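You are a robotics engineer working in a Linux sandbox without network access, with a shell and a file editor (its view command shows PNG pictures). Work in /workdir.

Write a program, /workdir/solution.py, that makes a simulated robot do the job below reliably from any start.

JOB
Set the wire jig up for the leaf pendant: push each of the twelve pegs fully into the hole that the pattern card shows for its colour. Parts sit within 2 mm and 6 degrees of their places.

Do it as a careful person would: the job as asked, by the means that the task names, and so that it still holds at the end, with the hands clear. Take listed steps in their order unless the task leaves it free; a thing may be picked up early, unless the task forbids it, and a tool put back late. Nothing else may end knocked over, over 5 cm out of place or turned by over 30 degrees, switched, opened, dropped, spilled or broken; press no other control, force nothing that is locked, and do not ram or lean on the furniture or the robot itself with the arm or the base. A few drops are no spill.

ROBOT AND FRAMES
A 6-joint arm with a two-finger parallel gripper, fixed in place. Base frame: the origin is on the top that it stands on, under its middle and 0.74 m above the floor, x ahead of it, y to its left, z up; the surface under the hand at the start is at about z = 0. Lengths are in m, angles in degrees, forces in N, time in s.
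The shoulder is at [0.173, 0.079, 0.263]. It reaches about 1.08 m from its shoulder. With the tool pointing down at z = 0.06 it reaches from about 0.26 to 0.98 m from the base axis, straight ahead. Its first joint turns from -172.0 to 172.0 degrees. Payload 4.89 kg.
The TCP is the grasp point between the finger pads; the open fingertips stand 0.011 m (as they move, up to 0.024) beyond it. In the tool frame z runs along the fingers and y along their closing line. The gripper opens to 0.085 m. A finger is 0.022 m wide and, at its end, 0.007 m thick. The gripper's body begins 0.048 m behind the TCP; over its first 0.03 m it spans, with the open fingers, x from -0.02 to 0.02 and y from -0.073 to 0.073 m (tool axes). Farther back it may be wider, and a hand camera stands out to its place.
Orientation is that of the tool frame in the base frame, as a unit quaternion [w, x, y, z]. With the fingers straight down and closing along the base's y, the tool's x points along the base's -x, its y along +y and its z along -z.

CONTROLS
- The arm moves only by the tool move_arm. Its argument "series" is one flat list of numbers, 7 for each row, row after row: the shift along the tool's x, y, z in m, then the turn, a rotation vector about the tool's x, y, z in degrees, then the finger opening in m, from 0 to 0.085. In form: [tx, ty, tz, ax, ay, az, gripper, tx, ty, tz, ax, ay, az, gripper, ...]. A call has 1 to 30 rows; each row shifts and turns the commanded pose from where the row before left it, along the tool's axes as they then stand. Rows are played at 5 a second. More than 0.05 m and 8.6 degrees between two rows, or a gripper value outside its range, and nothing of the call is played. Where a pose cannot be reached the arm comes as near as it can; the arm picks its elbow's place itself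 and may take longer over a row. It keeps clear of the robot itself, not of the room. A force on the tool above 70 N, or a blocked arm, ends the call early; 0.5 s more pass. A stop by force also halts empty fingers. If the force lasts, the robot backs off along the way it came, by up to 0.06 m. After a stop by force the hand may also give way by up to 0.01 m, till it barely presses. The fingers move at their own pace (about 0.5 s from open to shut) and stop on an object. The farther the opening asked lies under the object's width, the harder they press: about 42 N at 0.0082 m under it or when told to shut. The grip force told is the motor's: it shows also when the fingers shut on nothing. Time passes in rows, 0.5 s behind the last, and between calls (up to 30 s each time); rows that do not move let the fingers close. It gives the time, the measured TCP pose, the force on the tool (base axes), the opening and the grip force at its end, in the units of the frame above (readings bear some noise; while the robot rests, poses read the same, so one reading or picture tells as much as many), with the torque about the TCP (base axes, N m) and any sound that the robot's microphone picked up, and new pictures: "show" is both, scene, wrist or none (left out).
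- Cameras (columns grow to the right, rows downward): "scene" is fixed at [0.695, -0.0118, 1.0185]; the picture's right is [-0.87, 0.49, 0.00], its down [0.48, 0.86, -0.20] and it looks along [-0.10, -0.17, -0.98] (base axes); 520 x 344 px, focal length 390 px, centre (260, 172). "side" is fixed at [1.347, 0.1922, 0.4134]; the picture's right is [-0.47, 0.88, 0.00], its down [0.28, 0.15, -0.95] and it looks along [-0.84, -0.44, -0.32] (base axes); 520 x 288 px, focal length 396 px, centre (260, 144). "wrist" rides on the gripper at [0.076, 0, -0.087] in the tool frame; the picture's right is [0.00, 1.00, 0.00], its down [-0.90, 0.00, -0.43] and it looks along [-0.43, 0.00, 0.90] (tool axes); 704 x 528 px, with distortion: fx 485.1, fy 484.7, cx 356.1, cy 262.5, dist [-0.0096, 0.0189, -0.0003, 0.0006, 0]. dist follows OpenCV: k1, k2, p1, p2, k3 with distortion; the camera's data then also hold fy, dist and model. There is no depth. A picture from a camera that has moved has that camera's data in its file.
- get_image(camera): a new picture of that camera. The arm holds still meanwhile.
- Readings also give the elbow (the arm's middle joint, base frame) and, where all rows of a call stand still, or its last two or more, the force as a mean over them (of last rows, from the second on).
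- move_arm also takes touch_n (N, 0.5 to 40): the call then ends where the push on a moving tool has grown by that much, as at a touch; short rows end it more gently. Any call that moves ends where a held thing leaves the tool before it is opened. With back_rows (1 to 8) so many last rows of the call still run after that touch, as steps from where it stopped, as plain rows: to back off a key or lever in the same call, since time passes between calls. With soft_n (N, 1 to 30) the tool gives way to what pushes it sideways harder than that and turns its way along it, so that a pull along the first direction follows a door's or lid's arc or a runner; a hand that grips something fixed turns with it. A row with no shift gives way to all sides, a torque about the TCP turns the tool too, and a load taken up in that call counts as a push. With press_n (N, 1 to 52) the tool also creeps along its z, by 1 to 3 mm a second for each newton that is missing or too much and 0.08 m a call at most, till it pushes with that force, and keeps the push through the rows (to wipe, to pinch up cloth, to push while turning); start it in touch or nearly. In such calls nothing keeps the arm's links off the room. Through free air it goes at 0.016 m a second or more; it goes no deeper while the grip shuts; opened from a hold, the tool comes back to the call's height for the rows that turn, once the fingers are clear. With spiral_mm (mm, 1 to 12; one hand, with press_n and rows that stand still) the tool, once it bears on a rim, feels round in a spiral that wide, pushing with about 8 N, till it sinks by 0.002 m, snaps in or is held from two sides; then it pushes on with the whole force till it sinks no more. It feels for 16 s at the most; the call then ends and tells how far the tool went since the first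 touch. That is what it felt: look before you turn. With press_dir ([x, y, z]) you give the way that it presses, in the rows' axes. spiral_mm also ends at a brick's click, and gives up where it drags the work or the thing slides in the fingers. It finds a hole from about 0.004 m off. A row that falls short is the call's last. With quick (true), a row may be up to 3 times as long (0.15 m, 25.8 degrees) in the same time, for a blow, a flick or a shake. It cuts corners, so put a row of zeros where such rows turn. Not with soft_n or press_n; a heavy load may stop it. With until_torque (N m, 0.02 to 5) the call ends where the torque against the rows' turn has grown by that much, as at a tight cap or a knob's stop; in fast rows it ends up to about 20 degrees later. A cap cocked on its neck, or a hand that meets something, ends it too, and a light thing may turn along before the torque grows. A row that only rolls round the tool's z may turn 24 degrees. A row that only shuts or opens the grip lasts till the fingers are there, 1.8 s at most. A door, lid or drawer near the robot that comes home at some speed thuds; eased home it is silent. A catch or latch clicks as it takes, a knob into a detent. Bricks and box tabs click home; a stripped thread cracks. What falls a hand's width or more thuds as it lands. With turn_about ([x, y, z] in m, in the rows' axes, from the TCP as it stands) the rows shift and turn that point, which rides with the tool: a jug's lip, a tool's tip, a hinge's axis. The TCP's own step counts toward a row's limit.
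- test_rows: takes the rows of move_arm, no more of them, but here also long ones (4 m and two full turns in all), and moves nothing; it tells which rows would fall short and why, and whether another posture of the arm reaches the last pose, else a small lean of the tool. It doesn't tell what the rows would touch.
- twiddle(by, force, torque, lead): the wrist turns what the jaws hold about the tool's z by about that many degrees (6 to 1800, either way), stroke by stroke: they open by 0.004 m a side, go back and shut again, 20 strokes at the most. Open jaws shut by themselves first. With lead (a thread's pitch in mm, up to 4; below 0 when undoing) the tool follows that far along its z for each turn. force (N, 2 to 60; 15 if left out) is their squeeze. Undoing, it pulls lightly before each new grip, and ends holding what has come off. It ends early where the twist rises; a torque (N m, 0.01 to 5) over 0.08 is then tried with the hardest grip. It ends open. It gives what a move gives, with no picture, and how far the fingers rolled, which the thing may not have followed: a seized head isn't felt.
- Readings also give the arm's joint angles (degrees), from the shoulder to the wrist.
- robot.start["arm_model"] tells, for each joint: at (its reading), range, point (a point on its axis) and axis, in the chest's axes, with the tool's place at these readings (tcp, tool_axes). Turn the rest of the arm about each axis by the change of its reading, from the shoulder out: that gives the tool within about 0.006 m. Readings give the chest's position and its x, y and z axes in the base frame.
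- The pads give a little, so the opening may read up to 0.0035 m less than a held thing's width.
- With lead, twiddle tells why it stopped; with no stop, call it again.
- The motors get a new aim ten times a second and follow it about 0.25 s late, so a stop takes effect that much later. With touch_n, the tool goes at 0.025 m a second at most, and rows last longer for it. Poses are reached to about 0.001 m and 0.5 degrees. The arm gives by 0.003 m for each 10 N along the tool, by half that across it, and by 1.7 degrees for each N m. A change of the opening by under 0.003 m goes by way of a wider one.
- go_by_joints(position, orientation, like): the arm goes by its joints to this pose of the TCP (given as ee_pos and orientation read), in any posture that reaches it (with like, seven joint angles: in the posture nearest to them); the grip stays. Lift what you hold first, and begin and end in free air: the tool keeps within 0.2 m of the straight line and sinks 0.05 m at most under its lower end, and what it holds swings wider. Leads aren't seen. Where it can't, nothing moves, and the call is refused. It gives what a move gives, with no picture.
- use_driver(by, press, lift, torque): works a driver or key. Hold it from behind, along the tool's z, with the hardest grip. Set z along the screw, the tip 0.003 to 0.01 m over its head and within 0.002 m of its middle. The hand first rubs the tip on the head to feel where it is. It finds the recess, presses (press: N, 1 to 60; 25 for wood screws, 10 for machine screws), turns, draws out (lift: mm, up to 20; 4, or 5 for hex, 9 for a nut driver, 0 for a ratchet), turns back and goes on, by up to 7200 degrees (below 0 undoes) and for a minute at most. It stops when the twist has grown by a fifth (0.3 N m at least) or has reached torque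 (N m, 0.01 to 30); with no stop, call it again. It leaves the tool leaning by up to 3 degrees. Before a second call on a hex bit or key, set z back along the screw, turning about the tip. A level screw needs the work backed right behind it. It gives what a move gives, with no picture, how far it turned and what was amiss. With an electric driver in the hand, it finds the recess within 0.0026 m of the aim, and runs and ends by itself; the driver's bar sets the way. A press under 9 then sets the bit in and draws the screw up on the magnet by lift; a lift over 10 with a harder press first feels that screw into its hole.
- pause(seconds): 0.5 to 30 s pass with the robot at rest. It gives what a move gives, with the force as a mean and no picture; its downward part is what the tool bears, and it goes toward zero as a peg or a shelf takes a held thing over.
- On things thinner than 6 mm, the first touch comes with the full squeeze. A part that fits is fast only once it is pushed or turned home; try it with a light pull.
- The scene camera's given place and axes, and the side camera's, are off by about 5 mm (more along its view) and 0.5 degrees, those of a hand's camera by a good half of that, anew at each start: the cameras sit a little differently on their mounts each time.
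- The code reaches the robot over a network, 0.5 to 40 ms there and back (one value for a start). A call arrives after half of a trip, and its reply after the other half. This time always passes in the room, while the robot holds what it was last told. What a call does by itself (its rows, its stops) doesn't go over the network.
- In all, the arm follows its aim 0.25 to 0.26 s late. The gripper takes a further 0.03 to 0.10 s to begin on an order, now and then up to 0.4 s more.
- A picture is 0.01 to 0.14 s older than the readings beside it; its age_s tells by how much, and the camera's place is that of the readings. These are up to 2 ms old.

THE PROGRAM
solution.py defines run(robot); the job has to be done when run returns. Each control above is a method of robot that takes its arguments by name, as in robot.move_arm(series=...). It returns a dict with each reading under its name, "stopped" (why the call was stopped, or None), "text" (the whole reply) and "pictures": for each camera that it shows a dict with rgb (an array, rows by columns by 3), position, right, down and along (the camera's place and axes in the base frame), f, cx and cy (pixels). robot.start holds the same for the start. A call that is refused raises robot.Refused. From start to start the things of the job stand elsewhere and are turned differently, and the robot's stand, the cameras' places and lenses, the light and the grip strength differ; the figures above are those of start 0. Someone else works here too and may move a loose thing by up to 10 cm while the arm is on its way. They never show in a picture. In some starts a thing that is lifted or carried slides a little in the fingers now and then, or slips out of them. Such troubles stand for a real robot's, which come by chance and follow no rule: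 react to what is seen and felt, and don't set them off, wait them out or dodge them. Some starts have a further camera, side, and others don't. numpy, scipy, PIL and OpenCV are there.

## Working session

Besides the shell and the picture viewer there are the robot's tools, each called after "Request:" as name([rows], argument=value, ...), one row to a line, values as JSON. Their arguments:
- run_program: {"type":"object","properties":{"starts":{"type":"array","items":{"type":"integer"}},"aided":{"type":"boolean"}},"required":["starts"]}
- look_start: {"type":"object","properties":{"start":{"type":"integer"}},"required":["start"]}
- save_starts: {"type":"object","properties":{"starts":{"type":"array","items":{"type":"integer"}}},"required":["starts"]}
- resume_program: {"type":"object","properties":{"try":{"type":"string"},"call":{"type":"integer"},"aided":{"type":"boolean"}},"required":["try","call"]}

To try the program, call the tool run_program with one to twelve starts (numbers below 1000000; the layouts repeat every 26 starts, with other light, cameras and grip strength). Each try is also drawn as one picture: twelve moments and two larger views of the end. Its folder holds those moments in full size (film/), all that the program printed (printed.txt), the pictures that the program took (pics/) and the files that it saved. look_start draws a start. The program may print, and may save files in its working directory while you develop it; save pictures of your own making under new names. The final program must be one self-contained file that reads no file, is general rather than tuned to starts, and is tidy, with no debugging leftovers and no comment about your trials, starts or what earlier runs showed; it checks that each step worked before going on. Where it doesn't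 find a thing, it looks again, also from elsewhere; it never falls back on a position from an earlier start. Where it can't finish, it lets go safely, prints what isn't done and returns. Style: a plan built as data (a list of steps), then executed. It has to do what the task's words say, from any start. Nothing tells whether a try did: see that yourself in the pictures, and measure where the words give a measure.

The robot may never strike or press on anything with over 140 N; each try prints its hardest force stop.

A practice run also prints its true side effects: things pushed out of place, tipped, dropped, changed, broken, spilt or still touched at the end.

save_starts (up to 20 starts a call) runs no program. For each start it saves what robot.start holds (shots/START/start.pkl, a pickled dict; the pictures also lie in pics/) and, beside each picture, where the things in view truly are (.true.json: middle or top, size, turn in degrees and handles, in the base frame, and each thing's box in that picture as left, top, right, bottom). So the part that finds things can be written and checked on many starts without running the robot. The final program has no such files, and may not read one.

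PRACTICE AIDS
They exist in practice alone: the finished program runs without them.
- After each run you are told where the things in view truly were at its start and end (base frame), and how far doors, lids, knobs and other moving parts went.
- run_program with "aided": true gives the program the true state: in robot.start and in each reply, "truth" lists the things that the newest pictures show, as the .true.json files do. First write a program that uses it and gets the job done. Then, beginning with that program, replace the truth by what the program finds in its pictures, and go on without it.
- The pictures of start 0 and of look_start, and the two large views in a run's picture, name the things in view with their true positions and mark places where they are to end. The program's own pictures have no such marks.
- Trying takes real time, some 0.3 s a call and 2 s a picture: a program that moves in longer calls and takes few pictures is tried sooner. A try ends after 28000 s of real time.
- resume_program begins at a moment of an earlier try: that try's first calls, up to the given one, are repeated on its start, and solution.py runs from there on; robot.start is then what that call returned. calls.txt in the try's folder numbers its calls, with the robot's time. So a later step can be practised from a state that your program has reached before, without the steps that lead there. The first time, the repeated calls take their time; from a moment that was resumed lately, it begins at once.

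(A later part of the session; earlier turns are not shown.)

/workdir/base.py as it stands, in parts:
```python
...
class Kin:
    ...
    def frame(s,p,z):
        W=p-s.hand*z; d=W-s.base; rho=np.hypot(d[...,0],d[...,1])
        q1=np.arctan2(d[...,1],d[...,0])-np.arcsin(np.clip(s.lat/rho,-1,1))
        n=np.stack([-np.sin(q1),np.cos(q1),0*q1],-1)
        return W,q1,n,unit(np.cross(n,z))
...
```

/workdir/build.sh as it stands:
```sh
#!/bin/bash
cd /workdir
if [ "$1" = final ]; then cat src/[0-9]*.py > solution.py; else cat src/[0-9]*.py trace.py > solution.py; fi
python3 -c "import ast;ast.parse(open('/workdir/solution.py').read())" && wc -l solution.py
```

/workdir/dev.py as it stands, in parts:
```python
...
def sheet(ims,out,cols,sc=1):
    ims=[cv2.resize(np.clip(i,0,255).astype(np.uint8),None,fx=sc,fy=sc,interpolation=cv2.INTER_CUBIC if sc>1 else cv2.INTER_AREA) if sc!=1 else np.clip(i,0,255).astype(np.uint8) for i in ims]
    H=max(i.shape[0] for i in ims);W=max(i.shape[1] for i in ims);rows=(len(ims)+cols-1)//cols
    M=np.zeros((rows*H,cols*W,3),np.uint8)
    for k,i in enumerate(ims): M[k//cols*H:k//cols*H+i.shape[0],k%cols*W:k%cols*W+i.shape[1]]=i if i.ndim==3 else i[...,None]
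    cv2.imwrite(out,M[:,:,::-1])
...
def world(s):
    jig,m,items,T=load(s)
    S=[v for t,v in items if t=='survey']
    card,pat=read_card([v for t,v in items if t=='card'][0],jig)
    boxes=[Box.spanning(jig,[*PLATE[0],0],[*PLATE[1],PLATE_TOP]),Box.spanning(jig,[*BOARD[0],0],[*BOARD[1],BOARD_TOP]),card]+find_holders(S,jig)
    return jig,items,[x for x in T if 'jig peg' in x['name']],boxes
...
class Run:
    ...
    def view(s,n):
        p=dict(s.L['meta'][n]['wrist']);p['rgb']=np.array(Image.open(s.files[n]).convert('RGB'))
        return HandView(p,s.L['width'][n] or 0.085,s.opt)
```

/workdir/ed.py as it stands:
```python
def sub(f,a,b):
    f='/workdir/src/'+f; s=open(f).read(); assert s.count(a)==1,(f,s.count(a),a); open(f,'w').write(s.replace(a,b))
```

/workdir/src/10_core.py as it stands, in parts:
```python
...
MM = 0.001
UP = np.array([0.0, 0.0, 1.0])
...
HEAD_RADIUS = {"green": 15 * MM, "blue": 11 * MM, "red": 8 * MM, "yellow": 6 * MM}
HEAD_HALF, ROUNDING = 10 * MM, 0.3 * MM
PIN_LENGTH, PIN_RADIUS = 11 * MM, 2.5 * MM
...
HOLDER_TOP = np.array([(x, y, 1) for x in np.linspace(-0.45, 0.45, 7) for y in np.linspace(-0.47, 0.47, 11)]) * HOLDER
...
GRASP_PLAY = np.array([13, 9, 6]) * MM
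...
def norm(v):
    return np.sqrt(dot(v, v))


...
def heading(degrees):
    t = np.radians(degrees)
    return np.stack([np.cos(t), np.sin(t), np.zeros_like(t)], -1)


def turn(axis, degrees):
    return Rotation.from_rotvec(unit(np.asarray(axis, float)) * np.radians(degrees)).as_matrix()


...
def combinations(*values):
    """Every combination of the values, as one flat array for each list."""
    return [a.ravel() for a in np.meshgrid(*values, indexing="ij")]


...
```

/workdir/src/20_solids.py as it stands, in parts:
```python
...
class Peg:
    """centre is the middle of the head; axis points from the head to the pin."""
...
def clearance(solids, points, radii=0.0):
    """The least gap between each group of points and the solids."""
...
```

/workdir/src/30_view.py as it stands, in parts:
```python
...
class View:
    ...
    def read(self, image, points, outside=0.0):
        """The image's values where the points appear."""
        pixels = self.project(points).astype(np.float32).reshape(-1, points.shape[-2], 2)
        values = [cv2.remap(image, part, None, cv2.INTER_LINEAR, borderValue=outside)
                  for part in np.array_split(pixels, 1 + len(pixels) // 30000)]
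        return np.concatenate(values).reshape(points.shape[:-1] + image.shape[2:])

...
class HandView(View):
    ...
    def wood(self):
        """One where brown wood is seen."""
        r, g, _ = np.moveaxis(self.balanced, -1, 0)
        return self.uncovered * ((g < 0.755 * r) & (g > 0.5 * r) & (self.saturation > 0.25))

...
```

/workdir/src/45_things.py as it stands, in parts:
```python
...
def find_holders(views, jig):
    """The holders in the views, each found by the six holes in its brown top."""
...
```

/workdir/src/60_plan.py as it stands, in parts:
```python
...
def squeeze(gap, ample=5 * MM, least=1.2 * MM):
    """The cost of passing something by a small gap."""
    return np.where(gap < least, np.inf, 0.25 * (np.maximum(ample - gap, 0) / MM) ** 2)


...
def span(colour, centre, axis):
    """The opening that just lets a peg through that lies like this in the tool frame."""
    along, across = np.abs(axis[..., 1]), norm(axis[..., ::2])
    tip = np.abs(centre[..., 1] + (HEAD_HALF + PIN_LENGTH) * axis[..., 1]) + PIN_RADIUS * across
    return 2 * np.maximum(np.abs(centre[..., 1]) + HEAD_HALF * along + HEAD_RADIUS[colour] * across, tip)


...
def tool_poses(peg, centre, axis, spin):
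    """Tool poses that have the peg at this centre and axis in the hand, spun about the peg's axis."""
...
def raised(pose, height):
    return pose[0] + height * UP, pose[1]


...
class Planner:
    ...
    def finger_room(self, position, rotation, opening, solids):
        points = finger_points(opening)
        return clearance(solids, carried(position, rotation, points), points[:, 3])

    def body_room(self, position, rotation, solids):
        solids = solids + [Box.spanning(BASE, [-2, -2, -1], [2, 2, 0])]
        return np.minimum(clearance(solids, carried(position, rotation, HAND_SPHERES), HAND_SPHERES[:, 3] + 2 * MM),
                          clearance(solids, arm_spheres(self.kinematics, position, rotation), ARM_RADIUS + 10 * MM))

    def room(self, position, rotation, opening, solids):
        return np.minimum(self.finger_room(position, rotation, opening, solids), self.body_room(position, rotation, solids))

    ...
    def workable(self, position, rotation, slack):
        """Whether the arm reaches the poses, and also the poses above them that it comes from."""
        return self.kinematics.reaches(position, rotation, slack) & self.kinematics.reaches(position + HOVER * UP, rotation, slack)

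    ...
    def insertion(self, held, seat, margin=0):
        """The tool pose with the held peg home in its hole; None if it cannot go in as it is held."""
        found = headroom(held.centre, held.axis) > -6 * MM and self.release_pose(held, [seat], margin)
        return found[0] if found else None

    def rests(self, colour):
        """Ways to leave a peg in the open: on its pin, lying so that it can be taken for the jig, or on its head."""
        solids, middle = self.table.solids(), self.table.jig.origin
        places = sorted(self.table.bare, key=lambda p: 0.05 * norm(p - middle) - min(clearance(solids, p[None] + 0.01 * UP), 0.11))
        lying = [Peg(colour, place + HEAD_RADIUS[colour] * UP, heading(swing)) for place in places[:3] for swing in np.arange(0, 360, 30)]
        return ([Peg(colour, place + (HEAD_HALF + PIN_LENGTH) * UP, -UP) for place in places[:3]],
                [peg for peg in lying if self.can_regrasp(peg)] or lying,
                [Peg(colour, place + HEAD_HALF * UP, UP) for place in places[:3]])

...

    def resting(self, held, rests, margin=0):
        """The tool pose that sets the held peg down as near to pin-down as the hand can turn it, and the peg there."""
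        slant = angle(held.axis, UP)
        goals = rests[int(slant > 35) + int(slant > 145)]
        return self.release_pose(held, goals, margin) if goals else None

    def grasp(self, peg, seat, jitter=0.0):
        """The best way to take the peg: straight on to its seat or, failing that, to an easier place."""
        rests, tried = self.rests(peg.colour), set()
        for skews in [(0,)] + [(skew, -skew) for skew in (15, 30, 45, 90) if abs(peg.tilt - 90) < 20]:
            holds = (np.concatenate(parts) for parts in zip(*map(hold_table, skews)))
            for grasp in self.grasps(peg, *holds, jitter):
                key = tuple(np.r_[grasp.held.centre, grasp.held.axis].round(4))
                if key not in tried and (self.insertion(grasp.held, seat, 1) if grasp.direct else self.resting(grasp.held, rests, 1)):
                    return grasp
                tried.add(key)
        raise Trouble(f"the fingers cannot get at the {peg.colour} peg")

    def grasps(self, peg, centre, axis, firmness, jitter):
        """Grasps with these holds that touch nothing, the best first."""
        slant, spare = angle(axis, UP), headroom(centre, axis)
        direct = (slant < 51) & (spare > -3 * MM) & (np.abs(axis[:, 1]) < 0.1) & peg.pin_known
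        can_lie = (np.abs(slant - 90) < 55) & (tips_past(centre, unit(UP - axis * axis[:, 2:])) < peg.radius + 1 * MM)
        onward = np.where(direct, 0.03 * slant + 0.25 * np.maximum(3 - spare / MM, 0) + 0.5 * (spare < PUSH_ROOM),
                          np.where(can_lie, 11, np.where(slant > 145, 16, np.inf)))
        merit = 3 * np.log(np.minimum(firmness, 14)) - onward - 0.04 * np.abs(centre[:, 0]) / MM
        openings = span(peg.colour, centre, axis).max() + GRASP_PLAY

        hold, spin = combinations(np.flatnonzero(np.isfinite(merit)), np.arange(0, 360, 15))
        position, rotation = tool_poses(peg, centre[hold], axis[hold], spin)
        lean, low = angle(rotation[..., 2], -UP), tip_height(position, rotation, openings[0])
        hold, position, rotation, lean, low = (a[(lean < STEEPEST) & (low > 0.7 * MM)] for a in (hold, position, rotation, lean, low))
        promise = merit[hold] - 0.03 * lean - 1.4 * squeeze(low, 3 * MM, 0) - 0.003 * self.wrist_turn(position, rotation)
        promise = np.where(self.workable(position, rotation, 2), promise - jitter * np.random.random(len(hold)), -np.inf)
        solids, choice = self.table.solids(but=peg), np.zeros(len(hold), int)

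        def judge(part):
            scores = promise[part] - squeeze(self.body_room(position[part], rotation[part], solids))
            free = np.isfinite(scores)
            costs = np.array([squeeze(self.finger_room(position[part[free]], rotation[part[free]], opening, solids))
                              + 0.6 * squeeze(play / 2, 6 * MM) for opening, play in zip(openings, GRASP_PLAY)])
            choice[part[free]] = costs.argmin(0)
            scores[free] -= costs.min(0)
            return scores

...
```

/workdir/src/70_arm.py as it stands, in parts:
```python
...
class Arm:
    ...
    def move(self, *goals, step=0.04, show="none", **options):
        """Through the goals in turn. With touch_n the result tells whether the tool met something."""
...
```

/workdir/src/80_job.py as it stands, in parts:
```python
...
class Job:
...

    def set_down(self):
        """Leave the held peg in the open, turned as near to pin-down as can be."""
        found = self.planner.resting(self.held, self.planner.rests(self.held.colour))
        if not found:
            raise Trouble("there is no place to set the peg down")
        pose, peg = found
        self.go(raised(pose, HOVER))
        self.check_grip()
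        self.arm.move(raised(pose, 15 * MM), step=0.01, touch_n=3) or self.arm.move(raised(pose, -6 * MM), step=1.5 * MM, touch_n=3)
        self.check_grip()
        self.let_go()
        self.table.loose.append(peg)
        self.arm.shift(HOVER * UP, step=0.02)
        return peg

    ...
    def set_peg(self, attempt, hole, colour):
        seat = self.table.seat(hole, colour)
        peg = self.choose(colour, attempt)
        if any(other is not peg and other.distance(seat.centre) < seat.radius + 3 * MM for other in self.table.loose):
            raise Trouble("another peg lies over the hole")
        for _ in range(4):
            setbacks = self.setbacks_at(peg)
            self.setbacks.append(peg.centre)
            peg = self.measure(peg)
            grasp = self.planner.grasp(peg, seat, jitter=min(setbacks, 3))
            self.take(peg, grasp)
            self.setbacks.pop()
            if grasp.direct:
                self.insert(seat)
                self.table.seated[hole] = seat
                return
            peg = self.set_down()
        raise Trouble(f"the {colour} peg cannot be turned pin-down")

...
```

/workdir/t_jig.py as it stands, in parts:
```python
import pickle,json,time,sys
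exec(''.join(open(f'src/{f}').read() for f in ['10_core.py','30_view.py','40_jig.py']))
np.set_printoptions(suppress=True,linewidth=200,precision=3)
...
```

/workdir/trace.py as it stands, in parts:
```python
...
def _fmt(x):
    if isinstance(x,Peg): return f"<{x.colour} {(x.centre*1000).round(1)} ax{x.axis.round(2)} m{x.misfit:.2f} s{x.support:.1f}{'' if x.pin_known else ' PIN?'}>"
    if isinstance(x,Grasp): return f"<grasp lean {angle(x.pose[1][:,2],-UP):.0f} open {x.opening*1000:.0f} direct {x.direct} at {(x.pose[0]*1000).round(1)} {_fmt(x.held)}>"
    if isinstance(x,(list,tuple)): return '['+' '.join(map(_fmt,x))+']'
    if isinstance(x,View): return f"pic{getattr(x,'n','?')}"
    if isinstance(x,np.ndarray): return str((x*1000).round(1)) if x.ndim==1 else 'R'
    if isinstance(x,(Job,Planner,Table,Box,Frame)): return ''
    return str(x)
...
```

View /workdir/v/a.png

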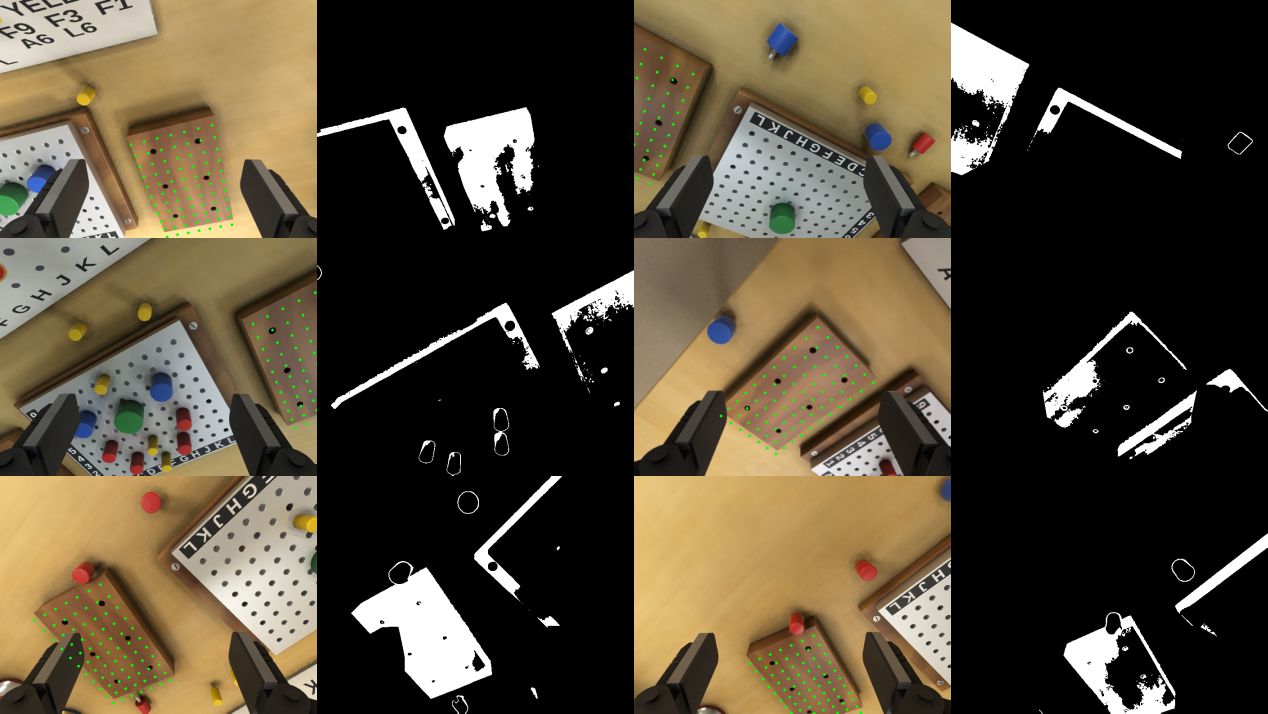

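```bash
cd /workdir; python3 - <<'E'
exec(open('dev.py').read())
import re
for name in sorted(glob.glob('runs/01[12]_*')):
    R=Run(name[5:]);S=[R.view(n) for n in range(9,15)]
    H=find_holders(S,R.jig)
    L=open(name+'/trace.txt').read().split('\n');A=[];B=[];SA=[]
    T=R.jig.world(np.stack(combinations(np.arange(-0.15, 0.16, 0.02), np.arange(-0.22, -0.12, 0.02), [0]), -1))
    for i,l in enumerate(L):
        if l.strip().startswith('measure'):
            ns=[int(re.search(r'#(\d+)',x)[1]) for x in L[i+1:i+5] if re.search(r"#\d+.*'show'",x)][:2]
            for v in [R.view(n) for n in ns]:
                r,g,b=np.moveaxis(v.balanced,-1,0);hue=(g-b)/np.maximum(r-b,1)
                for h in H:
                    P=h.frame.world(HOLDER_TOP*[1,1,0.5])[None];seen=v.read(v.uncovered,P)>0.9
                    A+=list(v.read(hue,P)[seen]);SA+=list(v.read(v.saturation,P)[seen])
                seen=v.read(v.uncovered,T[None])>0.9;B+=list(v.read(hue,T[None])[seen])
    print(name,np.percentile(A,[2,10,50,90,97]).round(2),np.percentile(B,[4,10,50,90,98]).round(2),np.percentile(SA,[1,5,50]).round(2))
E
```

```text
runs/011_start1 [0.38 0.41 0.45 0.5  0.52] [0.63 0.64 0.66 0.68 0.69] [0.37 0.42 0.54]
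runs/011_start2 [-35.5    0.4    0.44   0.49   0.52] [0.62 0.63 0.64 0.66 0.66] [0.44 0.48 0.54]
runs/011_start3 [0.4  0.41 0.45 0.5  0.53] [0.64 0.65 0.67 0.7  0.72] [0.42 0.44 0.54]
runs/011_start4 [0.38 0.4  0.44 0.5  0.53] [0.64 0.65 0.66 0.69 0.81] [0.32 0.39 0.51]
runs/011_start5 [0.35 0.4  0.44 0.49 0.51] [0.61 0.62 0.64 0.66 0.66] [0.32 0.39 0.53]
runs/011_start6 [0.37 0.4  0.44 0.49 0.52] [0.61 0.63 0.65 0.66 0.67] [0.41 0.47 0.54]
runs/012_start10 [0.38 0.41 0.44 0.5  0.52] [0.62 0.63 0.66 0.7  0.72] [0.33 0.37 0.56]
runs/012_start11 [0.36 0.39 0.43 0.49 0.51] [0.62 0.63 0.65 0.68 0.69] [0.34 0.37 0.53]
runs/012_start12 [0.38 0.4  0.44 0.5  0.51] [0.42 0.6  0.65 0.67 0.68] [0.34 0.39 0.54]
runs/012_start13 [0.38 0.4  0.45 0.5  0.53] [0.64 0.64 0.65 0.67 0.68] [0.38 0.41 0.53]
runs/012_start14 [0.4  0.42 0.45 0.5  0.52] [0.63 0.64 0.65 0.66 0.67] [0.43 0.49 0.55]
runs/012_start15 [0.35 0.38 0.43 0.49 0.51] [0.02 0.62 0.64 0.65 0.66] [0.33 0.38 0.52]
runs/012_start16 [0.4  0.41 0.45 0.5  0.52] [0.63 0.64 0.65 0.66 0.66] [0.47 0.49 0.54]
runs/012_start7 [0.37 0.4  0.44 0.49 0.52] [0.62 0.63 0.65 0.68 0.69] [0.32 0.41 0.54]
runs/012_start8 [0.39 0.41 0.45 0.5  0.51] [0.63 0.64 0.65 0.66 0.67] [0.41 0.47 0.55]
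runs/012_start9 [0.36 0.39 0.43 0.49 0.51] [0.63 0.63 0.64 0.65 0.66] [0.31 0.35 0.52]
```

```bash
cd /workdir; python3 - <<'E'
from ed import sub
sub('30_view.py','''        """One where brown wood is seen."""
        r, g, _ = np.moveaxis(self.balanced, -1, 0)
        return self.uncovered * ((g < 0.755 * r) & (g > 0.5 * r) & (self.saturation > 0.25))''','''        """One where brown wood is seen, going by its hue, which glare does not change."""
        r, g, b = np.moveaxis(self.balanced, -1, 0)
        return self.uncovered * ((g - b > 0.25 * (r - b)) & (g - b < 0.57 * (r - b)) & (self.saturation > 0.2))''')
E
python3 - <<'E'
exec(open('/workdir/dev.py').read())
R=Run('012_start8');Q=Run('012_start15')
sheet([R.view(n).rgb for n in (115,117,119)]+[Q.view(n).rgb for n in (43,44,45)],'v/a.png',3,0.62)
E
grep -n -A22 "^set_peg  1 J7" runs/012_start8/trace.txt | cut -c1-260
```

```text
266:set_peg  1 J7 blue
267-  choose  blue 1
268-    survey  0
269-      #123 t279 rows21 {'show': 'wrist'} [ 166.4 -420.5  279.5] w85.2 F [0.1, 0.8, -0.4]   
270-      #124 t281 rows6 {'show': 'wrist'} [  63.4 -491.8  271. ] w85.2 F [0.2, 0.0, 0.0]   
271-      #125 t284 rows9 {'show': 'wrist'} [ 208.9 -720.6  280.6] w85.2 F [0.6, 0.3, 1.0]   
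272-      #126 t285 rows7 {'show': 'wrist'} [ 335.9 -844.8  274.3] w85.2 F [0.0, 0.6, 0.9]   
273-      #127 t287 rows6 {'show': 'wrist'} [ 444.  -757.1  278.5] w85.2 F [0.0, -0.2, -0.6]   
274-      #128 t289 rows7 {'show': 'wrist'} [ 335.5 -594.2  280.4] w85.2 F [0.5, 0.8, -0.2]   
275-      note_pegs = [<blue [ 354.2 -673.2   11. ] ax[ 0.72 -0.69 -0.  ] m0.50 s2.0> <yellow [  77.2 -466.8   21. ] ax[ 0.  0. -1.] m0.27 s2.7> <yellow [ 400.3 -675.5   21. ] ax[ 0.  0. -1.] m0.21 s2.0> <yellow [ 321.7 -644.5    6. ] ax[ 0.79 -0.62 -0.  ] m0.
276-  = <blue [ 354.2 -673.2   11. ] ax[ 0.72 -0.69 -0.  ] m0.50 s2.0> (3.3s)
277-  measure  <blue [ 354.2 -673.2   11. ] ax[ 0.72 -0.69 -0.  ] m0.50 s2.0>
278-    #129 t294 rows8 {'show': 'wrist'} [ 398.9 -728.9  121.9] w85.2 F [0.9, 0.3, 0.4]   
279-    #130 t296 rows6 {'show': 'wrist'} [ 294.3 -630.2  121.4] w85.2 F [-0.2, 0.5, -0.1]   
280-    note_pegs = [<blue [ 354.2 -673.5   11. ] ax[ 0.71 -0.71 -0.  ] m0.34 s2.0> <yellow [ 400.3 -675.6   21. ] ax[ 0.  0. -1.] m0.06 s2.0> <yellow [ 321.8 -644.8    6. ] ax[ 0.78 -0.63 -0.  ] m0.13 s2.0>] (0.4s)
281-  = <blue [ 354.2 -673.5   11. ] ax[ 0.71 -0.71 -0.  ] m0.34 s2.0> (0.6s)
282-  grasp = <grasp lean 0 open 44 direct False at [ 363.4 -672.1   31.5] <blue [-7.5 -5.5 20.5] ax[0. 1. 0.] m0.00 s0.0>> (8.6s)
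283-  take  <blue [ 354.2 -673.5   11. ] ax[ 0.71 -0.71 -0.  ] m0.34 s2.0> <grasp lean 0 open 44 direct False at [ 363.4 -672.1   31.5] <blue [-7.5 -5.5 20.5] ax[0. 1. 0.] m0.00 s0.0>>
284-    #131 t307 rows5 {'show': 'wrist'} [ 362.3 -672.2   90.5] w44.5 F [-0.2, 0.0, 1.1]   
285-    refit = <blue [ 354.  -673.4   11. ] ax[ 0.71 -0.71 -0.  ] m0.17 s1.0> (0.0s)
286-    #132 t311 rows17 {'show': 'wrist', 'touch_n': 5} [ 363.8 -672.1   33.4] w44.5 F [-0.2, 0.2, -0.7]   
287-    refit = <blue [ 353.8 -673.9   11. ] ax[ 0.71 -0.71 -0.  ] m0.17 s1.0> (0.0s)
288-    #133 t312 rows3 {'show': 'wrist', 'touch_n': 5} [ 363.7 -672.2   31.4] w44.5 F [0.1, -0.2, 0.1]   
```

View /workdir/v/a.png

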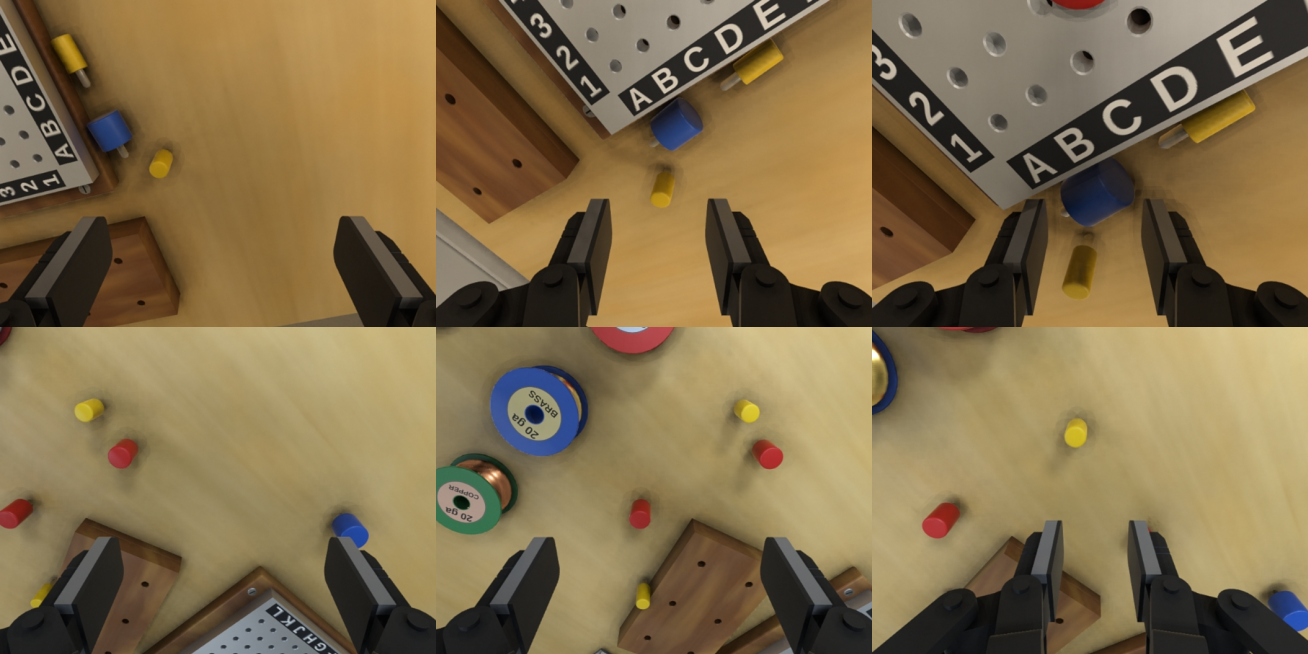

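```bash
cd /workdir; python3 - <<'E'
from ed import sub
s=open('src/60_plan.py').read()
a=s.index('    def rests(self, colour):');b=s.index('    def resting(')
s=s[:a]+'''    def rests(self, colour, seat=None):
        """Ways to leave a peg in the open: on its pin, lying so that it can be taken for its seat, or on its head."""
        solids, middle = self.table.solids(), self.table.jig.origin
        places = sorted(self.table.bare, key=lambda p: 0.05 * norm(p - middle) - min(clearance(solids, p[None] + 0.01 * UP), 0.11))[:4]
        lying = [Peg(colour, place + HEAD_RADIUS[colour] * UP, heading(swing)) for place in places for swing in np.arange(0, 360, 30)]
        holds = [Peg(colour, 25 * MM * UP, turn([0, 1, 0], slant) @ UP) for slant in (-50, -40, 40, 50)]
        ways = np.zeros(len(lying))
        for held in holds:
            if lying and (not seat or self.insertion(held, seat, 1)):
                poses = (tool_poses(peg, held.centre, held.axis, np.array([0, 180])) for peg in lying)
                position, rotation = map(np.array, zip(*poses))
                free = self.room(position, rotation, 2 * held.radius + GRASP_PLAY[0], solids) > 6 * MM
                ways += (free & self.workable(position, rotation, 10) & (rotation[..., 2, 2] < 0)).any(-1)
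        return ([Peg(colour, place + (HEAD_HALF + PIN_LENGTH) * UP, -UP) for place in places],
                [peg for peg, count in zip(lying, ways) if count >= ways.max() / 2],
                [Peg(colour, place + HEAD_HALF * UP, UP) for place in places])

'''+s[b:]
open('src/60_plan.py','w').write(s)
sub('60_plan.py','''    def grasp(self, peg, seat, jitter=0.0):
        """The best way to take the peg: straight on to its seat or, failing that, to an easier place."""
        rests, tried = self.rests(peg.colour), set()
''','''    def grasp(self, peg, seat, rests, jitter):
        """The best way to take the peg: straight on to its seat or, failing that, to one of the rests."""
        tried = set()
''')
sub('60_plan.py','''            scores = promise[part] - squeeze(self.body_room(position[part], rotation[part], solids))
''','''            scores = promise[part] - squeeze(self.body_room(position[part], rotation[part], solids))
            scores[self.finger_room(position[part], rotation[part], shut, solids) < 1.5 * MM] = -np.inf
''')
sub('60_plan.py','''        openings = span(peg.colour, centre, axis).max() + GRASP_PLAY
''','''        openings = span(peg.colour, centre, axis).max() + GRASP_PLAY
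        shut = 2 * HEAD_HALF + PIN_LENGTH if abs(axis[0, 1]) > 0.99 else 2 * peg.radius
''')
sub('80_job.py','''    def set_down(self):
        """Leave the held peg in the open, turned as near to pin-down as can be."""
        found = self.planner.resting(self.held, self.planner.rests(self.held.colour))
''','''    def set_down(self, rests):
        """Leave the held peg at one of the rests, turned as near to pin-down as can be."""
        found = self.planner.resting(self.held, rests)
''')
sub('80_job.py','''        self.arm.move(raised(pose, 15 * MM), step=0.01, touch_n=3) or self.arm.move(raised(pose, -6 * MM), step=1.5 * MM, touch_n=3)
''','''        if not self.arm.move(raised(pose, 15 * MM), step=0.01, touch_n=3):
            self.arm.move(raised(pose, -6 * MM), step=1.5 * MM, touch_n=3)
''')
sub('80_job.py','''            grasp = self.planner.grasp(peg, seat, jitter=min(setbacks, 3))
''','''            rests = self.planner.rests(colour, seat)
            grasp = self.planner.grasp(peg, seat, rests, jitter=min(setbacks, 3))
''')
sub('80_job.py','peg = self.set_down()','peg = self.set_down(rests)')
sub('80_job.py','''                self.set_down()
''','''                self.set_down(self.planner.rests(self.held.colour))
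''')
E
sed -i 's/if isinstance(x,(list,tuple)): return/if isinstance(x,tuple) and len(x)==3 and isinstance(x[0],list): return f"rests{len(x[1])}"\n    if isinstance(x,(list,tuple)): return/' trace.py; ./build.sh; cat t_plan.py
```

```text
1641 solution.py
exec(open('dev.py').read())
class R: pass
PAT=dict(F6='green',C7='blue',J7='blue',C4='red',J4='red',D2='red',H2='red',F9='yellow',F3='yellow',F1='yellow',A6='yellow',L6='yellow')
for s in map(int,sys.argv[1:]):
    jig,items,T,boxes=world(s)
    r=R();r.start=pickle.load(open(f'runs/007_start{s}/log.pkl','rb'))[0][1]
    arm=Arm(r);S=[v for t,v in items if t=='survey']
    tb=Table(jig,boxes[2]);tb.note_holders(S);tb.reels=find_reels(S,tb.card);tb.note_bare_places(S)
    tb.note_pegs(S,jig.origin,0.5)
    print('==',s,len(tb.loose),len(tb.holders),len(tb.bare))
    pl=Planner(arm,tb)
    for p in tb.loose:
        x,e,dt=compare(p,T)
        t0=time.time()
        hole=[h for h,c in PAT.items() if c==p.colour][0]
        try:
            cu=pl.close_ups(p,[]);t1=time.time()
            g=pl.grasp(p,tb.seat(hole,p.colour));h=p.seen_from(Frame(*g.pose))
            txt=f"y {h.axis[1]:.1f} direct {g.direct} open {g.opening*1000:.0f} lean {angle(g.pose[1][:,2],-UP):.0f} slant {np.degrees(np.arctan2(h.axis[0],h.axis[2])):.0f} c {(h.centre*1000).round(1)} spare {headroom(h.centre,h.axis)*1000:.1f} room {pl.room(g.pose[0][None],g.pose[1][None],g.opening,tb.solids(p))[0]*1000:.1f}"
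        except Trouble as ex: txt=str(ex)
        if p.tilt>3 or 'True' not in txt or norm(e)>2 or time.time()-t1>1: print(p.colour,jig.local(p.centre).round(2),'err',norm(e).round(1),'tilt',x['tilt'],round(p.tilt),round(p.misfit,2),txt,round(t1-t0,1),round(time.time()-t1,1))
```

Request:
run_program(starts=[17,18,19,20,21,22,23,24,25], aided=true)

```text
start 17: the program ran to its end; ended at 445 s after 209 calls; force stops 0; side effects: none; picture: runs/013_start17/film.png
truly, at the start (base frame, m): green jig peg middle [0.245, -0.783, 0.016], turned 55.0 degrees; blue jig peg middle [0.238, -0.457, 0.016], turned 21.0 degrees; blue jig peg middle [0.52, -0.783, 0.016], turned -161.0 degrees; red jig peg middle [0.419, -0.632, 0.016], turned -166.0 degrees; red jig peg middle [0.174, -0.387, 0.016], turned -132.0 degrees; red jig peg middle [0.154, -0.7, 0.016], turned -159.0 degrees; red jig peg middle [0.459, -0.844, 0.016], turned 28.0 degrees; yellow jig peg middle [0.435, -0.876, 0.016], turned 140.0 degrees; yellow jig peg middle [0.361, -0.857, 0.016], turned -40.0 degrees; yellow jig peg middle [0.232, -0.519, 0.016], turned 144.0 degrees; yellow jig peg middle [0.05, -0.58, 0.016], turned -56.0 degrees; yellow jig peg middle [0.094, -0.457, 0.016], turned -73.0 degrees; peg holder middle [0.149, -0.521, 0.011], turned 131.0 degrees; red wire reel middle [0.057, -0.311, 0.015], turned 175.0 degrees
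truly, at the end (base frame, m): green jig peg middle [0.254, -0.673, 0.032], turned 55.0 degrees; blue jig peg middle [0.277, -0.718, 0.032], turned 35.0 degrees; blue jig peg middle [0.209, -0.65, 0.032], turned -154.0 degrees; red jig peg middle [0.243, -0.616, 0.032], turned 179.0 degrees; red jig peg middle [0.31, -0.684, 0.032], turned -117.0 degrees; red jig peg middle [0.277, -0.605, 0.032], turned -128.0 degrees; red jig peg middle [0.322, -0.65, 0.032], turned 65.0 degrees; yellow jig peg middle [0.31, -0.616, 0.032], turned 35.0 degrees; yellow jig peg middle [0.198, -0.616, 0.032], turned -114.0 degrees; yellow jig peg middle [0.22, -0.706, 0.032], turned -148.0 degrees; yellow jig peg middle [0.311, -0.729, 0.032], turned -34.0 degrees; yellow jig peg middle [0.288, -0.638, 0.032], turned -50.0 degrees; peg holder middle [0.149, -0.521, 0.011], turned 131.0 degrees; peg holder middle [0.425, -0.785, 0.011], turned 135.0 degrees; pattern card middle [0.112, -0.858, 0.133], turned 135.0 degrees
All 12 pegs are home.

start 18: the program ran to its end; ended at 393 s after 196 calls; force stops 0; side effects: none; picture: runs/013_start18/film.png
truly, at the start (base frame, m): green jig peg middle [0.518, -0.7, 0.016], turned -148.0 degrees; blue jig peg middle [0.197, -0.37, 0.016], turned -177.0 degrees; blue jig peg middle [0.122, -0.672, 0.016], turned 76.0 degrees; red jig peg middle [0.34, -0.572, 0.016], turned 74.0 degrees; red jig peg middle [0.236, -0.768, 0.016], turned -34.0 degrees; red jig peg middle [0.31, -0.53, 0.016], turned -122.0 degrees; red jig peg middle [0.348, -0.901, 0.016], turned 82.0 degrees; yellow jig peg middle [0.45, -0.673, 0.016], turned 75.0 degrees; yellow jig peg middle [0.403, -0.604, 0.016], turned -50.0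 degrees; yellow jig peg middle [0.105, -0.414, 0.016], turned 6.0 degrees; yellow jig peg middle [0.132, -0.62, 0.016], turned -35.0 degrees; yellow jig peg middle [0.299, -0.466, 0.016], turned -97.0 degrees
truly, at the end (base frame, m): green jig peg middle [0.254, -0.672, 0.032], turned -171.0 degrees; blue jig peg middle [0.209, -0.65, 0.032], turned -161.0 degrees; blue jig peg middle [0.276, -0.718, 0.032], turned 106.0 degrees; red jig peg middle [0.311, -0.684, 0.032], turned 67.0 degrees; red jig peg middle [0.277, -0.604, 0.032], turned 161.0 degrees; red jig peg middle [0.242, -0.616, 0.032], turned -129.0 degrees; red jig peg middle [0.322, -0.65, 0.032], turned 37.0 degrees; yellow jig peg middle [0.288, -0.638, 0.032], turned 60.0 degrees; yellow jig peg middle [0.31, -0.729, 0.032], turned -103.0 degrees; yellow jig peg middle [0.197, -0.616, 0.032], turned -61.0 degrees; yellow jig peg middle [0.22, -0.707, 0.032], turned 11.0 degrees; yellow jig peg middle [0.311, -0.616, 0.032], turned -172.0 degrees; peg holder middle [0.149, -0.509, 0.011], turned 135.0 degrees; peg holder middle [0.372, -0.807, 0.011], turned 139.0 degrees; pattern card middle [0.112, -0.858, 0.133], turned 134.0 degrees
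All 12 pegs are home.

start 19: the program ran to its end; ended at 392 s after 197 calls; force stops 0; side effects: none; picture: runs/013_start19/film.png
truly, at the start (base frame, m): green jig peg middle [0.396, -0.542, 0.015], turned -48.0 degrees; blue jig peg middle [0.285, -0.404, 0.016], turned 126.0 degrees; blue jig peg middle [0.549, -0.857, 0.016], turned -75.0 degrees; red jig peg middle [0.48, -0.631, 0.016], turned 151.0 degrees; red jig peg middle [0.188, -0.398, 0.016], turned 98.0 degrees; red jig peg middle [0.154, -0.471, 0.016], turned -26.0 degrees; red jig peg middle [0.393, -0.846, 0.016], turned -11.0 degrees; yellow jig peg middle [0.557, -0.712, 0.016], turned 146.0 degrees; yellow jig peg middle [0.357, -0.479, 0.016], turned -141.0 degrees; yellow jig peg middle [0.111, -0.466, 0.016], turned -65.0 degrees; yellow jig peg middle [0.446, -0.59, 0.016], turned 5.0 degrees; yellow jig peg middle [0.148, -0.637, 0.016], turned 126.0 degrees; peg holder middle [0.219, -0.509, 0.011], turned 135.0 degrees; green wire reel middle [0.0, -0.438, 0.015], turned 155.0 degrees; blue wire reel middle [0.064, -0.375, 0.015], turned 135.0 degrees; pattern card middle [0.21, -0.872, 0.133], turned 136.0 degrees
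truly, at the end (base frame, m): green jig peg middle [0.325, -0.672, 0.032], turned -8.0 degrees; blue jig peg middle [0.28, -0.65, 0.032], turned 133.0 degrees; blue jig peg middle [0.348, -0.718, 0.032], turned -60.0 degrees; red jig peg middle [0.347, -0.605, 0.032], turned 166.0 degrees; red jig peg middle [0.392, -0.65, 0.032], turned 144.0 degrees; red jig peg middle [0.314, -0.615, 0.032], turned -11.0 degrees; red jig peg middle [0.381, -0.683, 0.032], turned -11.0 degrees; yellow jig peg middle [0.381, -0.729, 0.032], turned 64.0 degrees; yellow jig peg middle [0.359, -0.638, 0.032], turned -142.0 degrees; yellow jig peg middle [0.381, -0.616, 0.032], turned -12.0 degrees; yellow jig peg middle [0.291, -0.706, 0.032], turned 5.0 degrees; yellow jig peg middle [0.268, -0.616, 0.032], turned 134.0 degrees; peg holder middle [0.219, -0.509, 0.011], turned 135.0 degrees; peg holder middle [0.495, -0.785, 0.011], turned 135.0 degrees; pattern card middle [0.209, -0.872, 0.133], turned 136.0 degrees
All 12 pegs are home.

start 20: the program ran to its end; ended at 427 s after 198 calls; force stops 0; side effects: none; picture: runs/013_start20/film.png
truly, at the start (base frame, m): green jig peg middle [0.19, -0.677, 0.016], turned -41.0 degrees; blue jig peg middle [0.435, -0.535, 0.016], turned -120.0 degrees; blue jig peg middle [0.504, -0.631, 0.016], turned -8.0 degrees; red jig peg middle [0.55, -0.77, 0.016], turned 158.0 degrees; red jig peg middle [0.078, -0.45, 0.016], turned 52.0 degrees; red jig peg middle [0.2, -0.329, 0.016], turned -11.0 degrees; red jig peg middle [0.358, -0.5, 0.016], turned 150.0 degrees; yellow jig peg middle [0.422, -0.891, 0.016], turned 83.0 degrees; yellow jig peg middle [0.38, -0.537, 0.016], turned 76.0 degrees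; yellow jig peg middle [0.311, -0.44, 0.016], turned -132.0 degrees; yellow jig peg middle [0.164, -0.356, 0.016], turned -25.0 degrees; yellow jig peg middle [0.069, -0.487, 0.016], turned -156.0 degrees; peg holder middle [0.184, -0.474, 0.011], turned 135.0 degrees; red wire reel middle [0.092, -0.276, 0.015], turned 175.0 degrees; blue wire reel middle [0.028, -0.339, 0.015], turned 135.0 degrees
truly, at the end (base frame, m): green jig peg middle [0.29, -0.637, 0.032], turned -34.0 degrees; blue jig peg middle [0.245, -0.614, 0.032], turned 174.0 degrees; blue jig peg middle [0.312, -0.682, 0.032], turned -7.0 degrees; red jig peg middle [0.312, -0.569, 0.032], turned 173.0 degrees; red jig peg middle [0.278, -0.58, 0.032], turned 75.0 degrees; red jig peg middle [0.357, -0.615, 0.032], turned -33.0 degrees; red jig peg middle [0.346, -0.648, 0.032], turned 142.0 degrees; yellow jig peg middle [0.233, -0.58, 0.032], turned 91.0 degrees; yellow jig peg middle [0.256, -0.671, 0.032], turned 61.0 degrees; yellow jig peg middle [0.323, -0.603, 0.032], turned -127.0 degrees; yellow jig peg middle [0.346, -0.58, 0.032], turned 50.0 degrees; yellow jig peg middle [0.346, -0.694, 0.032], turned -149.0 degrees; peg holder middle [0.184, -0.474, 0.011], turned 135.0 degrees; peg holder middle [0.46, -0.749, 0.011], turned 135.0 degrees; pattern card middle [0.112, -0.786, 0.133], turned 136.0 degrees
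All 12 pegs are home.

start 21: the program ran to its end; ended at 418 s after 201 calls; force stops 0; side effects: none; picture: runs/013_start21/film.png
truly, at the start (base frame, m): green jig peg middle [0.734, -0.15, 0.016], turned 40.0 degrees; blue jig peg middle [0.398, -0.13, 0.016], turned -60.0 degrees; blue jig peg middle [0.851, -0.257, 0.016], turned -128.0 degrees; red jig peg middle [0.537, -0.156, 0.008], turned 178.0 degrees; red jig peg middle [0.327, -0.165, 0.016], turned -76.0 degrees; red jig peg middle [0.279, -0.333, 0.016], turned 27.0 degrees; red jig peg middle [0.853, -0.16, 0.016], turned -85.0 degrees; yellow jig peg middle [0.506, -0.15, 0.016], turned -126.0 degrees; yellow jig peg middle [0.564, -0.388, 0.016], turned 54.0 degrees; yellow jig peg middle [0.257, -0.283, 0.016], turned -108.0 degrees; yellow jig peg middle [0.255, -0.251, 0.016], turned -91.0 degrees; yellow jig peg middle [0.269, -0.187, 0.016], turned -130.0 degrees; pattern card middle [0.561, -0.522, 0.133], turned -178.0 degrees; peg holder middle [0.365, -0.255, 0.011], turned -180.0 degrees; peg holder middle [0.755, -0.255, 0.011], turned -180.0 degrees
truly, at the end (base frame, m): green jig peg middle [0.555, -0.296, 0.032], turned 18.0 degrees; blue jig peg middle [0.603, -0.312, 0.032], turned -59.0 degrees; blue jig peg middle [0.507, -0.312, 0.032], turned 141.0 degrees; red jig peg middle [0.523, -0.232, 0.032], turned 115.0 degrees; red jig peg middle [0.603, -0.264, 0.032], turned -54.0 degrees; red jig peg middle [0.507, -0.264, 0.032], turned 56.0 degrees; red jig peg middle [0.587, -0.232, 0.032], turned -107.0 degrees; yellow jig peg middle [0.555, -0.248, 0.032], turned -133.0 degrees; yellow jig peg middle [0.475, -0.296, 0.032], turned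 -6.0 degrees; yellow jig peg middle [0.555, -0.216, 0.032], turned -70.0 degrees; yellow jig peg middle [0.555, -0.344, 0.032], turned -91.0 degrees; yellow jig peg middle [0.635, -0.296, 0.032], turned -47.0 degrees; peg holder middle [0.365, -0.255, 0.011], turned -180.0 degrees; peg holder middle [0.755, -0.255, 0.011], turned -180.0 degrees; pattern card middle [0.561, -0.522, 0.133], turned -178.0 degrees
All 12 pegs are home.

start 22: the program ran to its end; ended at 417 s after 206 calls; force stops 0; side effects: none; picture: runs/013_start22/film.png
truly, at the start (base frame, m): green jig peg middle [0.298, -0.527, 0.013], turned -6.0 degrees; blue jig peg middle [0.32, -0.485, 0.016], turned -46.0 degrees; blue jig peg middle [0.519, -0.675, 0.016], turned 57.0 degrees; red jig peg middle [0.331, -0.713, 0.016], turned 124.0 degrees; red jig peg middle [0.031, -0.46, 0.016], turned 59.0 degrees; red jig peg middle [0.147, -0.705, 0.008], turned 114.0 degrees; red jig peg middle [0.497, -0.778, 0.016], turned 52.0 degrees; yellow jig peg middle [0.241, -0.778, 0.016], turned 37.0 degrees; yellow jig peg middle [0.203, -0.734, 0.016], turned 37.0 degrees; yellow jig peg middle [0.392, -0.632, 0.016], turned 8.0 degrees; yellow jig peg middle [0.058, -0.556, 0.016], turned -149.0 degrees; peg holder middle [0.163, -0.423, 0.011], turned 142.0 degrees; pattern card middle [0.045, -0.763, 0.133], turned 135.0 degrees; peg holder middle [0.389, -0.749, 0.011], turned 135.0 degrees
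truly, at the end (base frame, m): green jig peg middle [0.219, -0.637, 0.032], turned -17.0 degrees; blue jig peg middle [0.174, -0.615, 0.032], turned -98.0 degrees; blue jig peg middle [0.241, -0.682, 0.032], turned 72.0 degrees; red jig peg middle [0.207, -0.58, 0.032], turned 117.0 degrees; red jig peg middle [0.275, -0.648, 0.032], turned 82.0 degrees; red jig peg middle [0.242, -0.569, 0.032], turned 4.0 degrees; red jig peg middle [0.287, -0.614, 0.032], turned 45.0 degrees; yellow jig peg middle [0.185, -0.671, 0.032], turned 29.0 degrees; yellow jig peg middle [0.275, -0.693, 0.032], turned 119.0 degrees; yellow jig peg middle [0.253, -0.603, 0.032], turned -7.0 degrees; yellow jig peg middle [0.275, -0.581, 0.032], turned 61.0 degrees; yellow jig peg middle [0.162, -0.58, 0.032], turned -87.0 degrees; peg holder middle [0.163, -0.423, 0.011], turned 142.0 degrees; peg holder middle [0.389, -0.749, 0.011], turned 135.0 degrees; pattern card middle [0.045, -0.763, 0.133], turned 135.0 degrees
All 12 pegs are home.

start 23: the program ran to its end; ended at 418 s after 196 calls; force stops 0; side effects: none; picture: runs/013_start23/film.png
truly, at the start (base frame, m): green jig peg middle [0.888, -0.319, 0.016], turned -43.0 degrees; blue jig peg middle [0.394, -0.157, 0.016], turned -166.0 degrees; blue jig peg middle [0.922, -0.255, 0.016], turned 139.0 degrees; red jig peg middle [0.906, -0.115, 0.016], turned -19.0 degrees; red jig peg middle [0.357, -0.202, 0.016], turned 33.0 degrees; red jig peg middle [0.618, -0.088, 0.016], turned 117.0 degrees; red jig peg middle [0.618, -0.353, 0.016], turned -98.0 degrees; yellow jig peg middle [0.811, -0.103, 0.016], turned -74.0 degrees; yellow jig peg middle [0.844, -0.316, 0.016], turned 147.0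 degrees; yellow jig peg middle [0.507, -0.097, 0.006], turned -173.0 degrees; yellow jig peg middle [0.671, -0.075, 0.016], turned -50.0 degrees; yellow jig peg middle [0.352, -0.246, 0.016], turned 19.0 degrees; green wire reel middle [0.26, -0.31, 0.015], turned -160.0 degrees; pattern card middle [0.66, -0.474, 0.133], turned 180.0 degrees; blue wire reel middle [0.26, -0.22, 0.015], turned 180.0 degrees; felt washer middle [0.165, -0.3, 0.004], turned 0.0 degrees
truly, at the end (base frame, m): green jig peg middle [0.655, -0.246, 0.032], turned -50.0 degrees; blue jig peg middle [0.607, -0.262, 0.032], turned -165.0 degrees; blue jig peg middle [0.703, -0.262, 0.032], turned 117.0 degrees; red jig peg middle [0.687, -0.182, 0.032], turned 11.0 degrees; red jig peg middle [0.703, -0.214, 0.032], turned 64.0 degrees; red jig peg middle [0.607, -0.214, 0.032], turned 102.0 degrees; red jig peg middle [0.623, -0.182, 0.032], turned -38.0 degrees; yellow jig peg middle [0.735, -0.246, 0.032], turned -29.0 degrees; yellow jig peg middle [0.655, -0.198, 0.032], turned 147.0 degrees; yellow jig peg middle [0.575, -0.246, 0.032], turned 119.0 degrees; yellow jig peg middle [0.655, -0.294, 0.032], turned -95.0 degrees; yellow jig peg middle [0.655, -0.166, 0.032], turned 138.0 degrees; peg holder middle [0.476, -0.195, 0.011], turned 178.0 degrees; peg holder middle [0.855, -0.205, 0.011], turned -180.0 degrees; pattern card middle [0.66, -0.474, 0.133], turned 180.0 degrees
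All 12 pegs are home.

start 24: the program ran to its end; ended at 428 s after 203 calls; force stops 0; side effects: none; picture: runs/013_start24/film.png
truly, at the start (base frame, m): green jig peg middle [0.583, -0.753, 0.016], turned -61.0 degrees; blue jig peg middle [0.445, -0.617, 0.016], turned 166.0 degrees; blue jig peg middle [0.27, -0.742, 0.016], turned -126.0 degrees; red jig peg middle [0.472, -0.571, 0.016], turned -168.0 degrees; red jig peg middle [0.205, -0.552, 0.016], turned -113.0 degrees; red jig peg middle [0.054, -0.441, 0.016], turned -137.0 degrees; red jig peg middle [0.407, -0.503, 0.016], turned 42.0 degrees; yellow jig peg middle [0.561, -0.696, 0.016], turned 72.0 degrees; yellow jig peg middle [0.351, -0.795, 0.016], turned -103.0 degrees; yellow jig peg middle [0.403, -0.543, 0.016], turned 115.0 degrees
truly, at the end (base frame, m): green jig peg middle [0.289, -0.637, 0.032], turned -78.0 degrees; blue jig peg middle [0.311, -0.682, 0.032], turned -171.0 degrees; blue jig peg middle [0.244, -0.615, 0.032], turned -171.0 degrees; red jig peg middle [0.346, -0.648, 0.032], turned 177.0 degrees; red jig peg middle [0.312, -0.569, 0.032], turned -173.0 degrees; red jig peg middle [0.357, -0.614, 0.032], turned -92.0 degrees; red jig peg middle [0.278, -0.581, 0.032], turned 26.0 degrees; yellow jig peg middle [0.323, -0.603, 0.032], turned 72.0 degrees; yellow jig peg middle [0.345, -0.581, 0.032], turned 61.0 degrees; yellow jig peg middle [0.233, -0.58, 0.032], turned -147.0 degrees; yellow jig peg middle [0.346, -0.694, 0.032], turned -107.0 degrees; yellow jig peg middle [0.255, -0.671, 0.032], turned 100.0 degrees; peg holder middle [0.184, -0.474, 0.011], turned 135.0 degrees; peg holder middle [0.46, -0.75, 0.011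], turned 135.0 degrees; pattern card middle [0.153, -0.814, 0.133], turned 137.0 degrees
All 12 pegs are home.

start 25: the program ran to its end; ended at 600 s after 269 calls; force stops 0; side effects: none; picture: runs/013_start25/film.png
truly, at the start (base frame, m): green jig peg middle [0.847, -0.293, 0.016], turned -68.0 degrees; blue jig peg middle [0.33, -0.207, 0.016], turned -105.0 degrees; blue jig peg middle [0.661, -0.411, 0.012], turned -11.0 degrees; red jig peg middle [0.61, -0.118, 0.016], turned 171.0 degrees; red jig peg middle [0.396, -0.399, 0.016], turned -24.0 degrees; red jig peg middle [0.654, -0.155, 0.008], turned 5.0 degrees; red jig peg middle [0.891, -0.217, 0.016], turned -86.0 degrees; yellow jig peg middle [0.58, -0.377, 0.016], turned -94.0 degrees; yellow jig peg middle [0.91, -0.312, 0.016], turned 94.0 degrees; yellow jig peg middle [0.449, -0.357, 0.016], turned 94.0 degrees; yellow jig peg middle [0.539, -0.152, 0.016], turned 80.0 degrees; yellow jig peg middle [0.362, -0.342, 0.016], turned -121.0 degrees
truly, at the end (base frame, m): green jig peg middle [0.605, -0.296, 0.032], turned -83.0 degrees; blue jig peg middle [0.653, -0.312, 0.032], turned -90.0 degrees; blue jig peg middle [0.557, -0.312, 0.032], turned 115.0 degrees; red jig peg middle [0.653, -0.264, 0.032], turned 164.0 degrees; red jig peg middle [0.557, -0.264, 0.032], turned -1.0 degrees; red jig peg middle [0.573, -0.232, 0.032], turned -69.0 degrees; red jig peg middle [0.637, -0.232, 0.032], turned -66.0 degrees; yellow jig peg middle [0.685, -0.296, 0.032], turned -11.0 degrees; yellow jig peg middle [0.605, -0.248, 0.032], turned 79.0 degrees; yellow jig peg middle [0.471, -0.24, 0.006], turned -158.0 degrees; yellow jig peg middle [0.605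, -0.216, 0.032], turned 51.0 degrees; yellow jig peg middle [0.605, -0.344, 0.032], turned -99.0 degrees; peg holder middle [0.788, -0.217, 0.011], turned 175.0 degrees; peg holder middle [0.415, -0.255, 0.011], turned -180.0 degrees; pattern card middle [0.61, -0.524, 0.133], turned 180.0 degrees
set peg F1 yellow: the arm stopped: stopped in row 20: the held thing left the tool; the commanded pose is now the measured one
set peg L6 yellow: the fingers cannot get at the yellow peg
set peg L6 yellow: the fingers cannot get at the yellow peg
set peg L6 yellow: the fingers cannot get at the yellow peg
set peg L6 yellow: the fingers cannot get at the yellow peg
set peg L6 yellow: the fingers cannot get at the yellow peg
set peg L6 yellow: the fingers cannot get at the yellow peg
set peg L6 yellow: the arm fell short of its goal
set peg L6 yellow: the arm fell short of its goal
Not done: yellow in L6.
```

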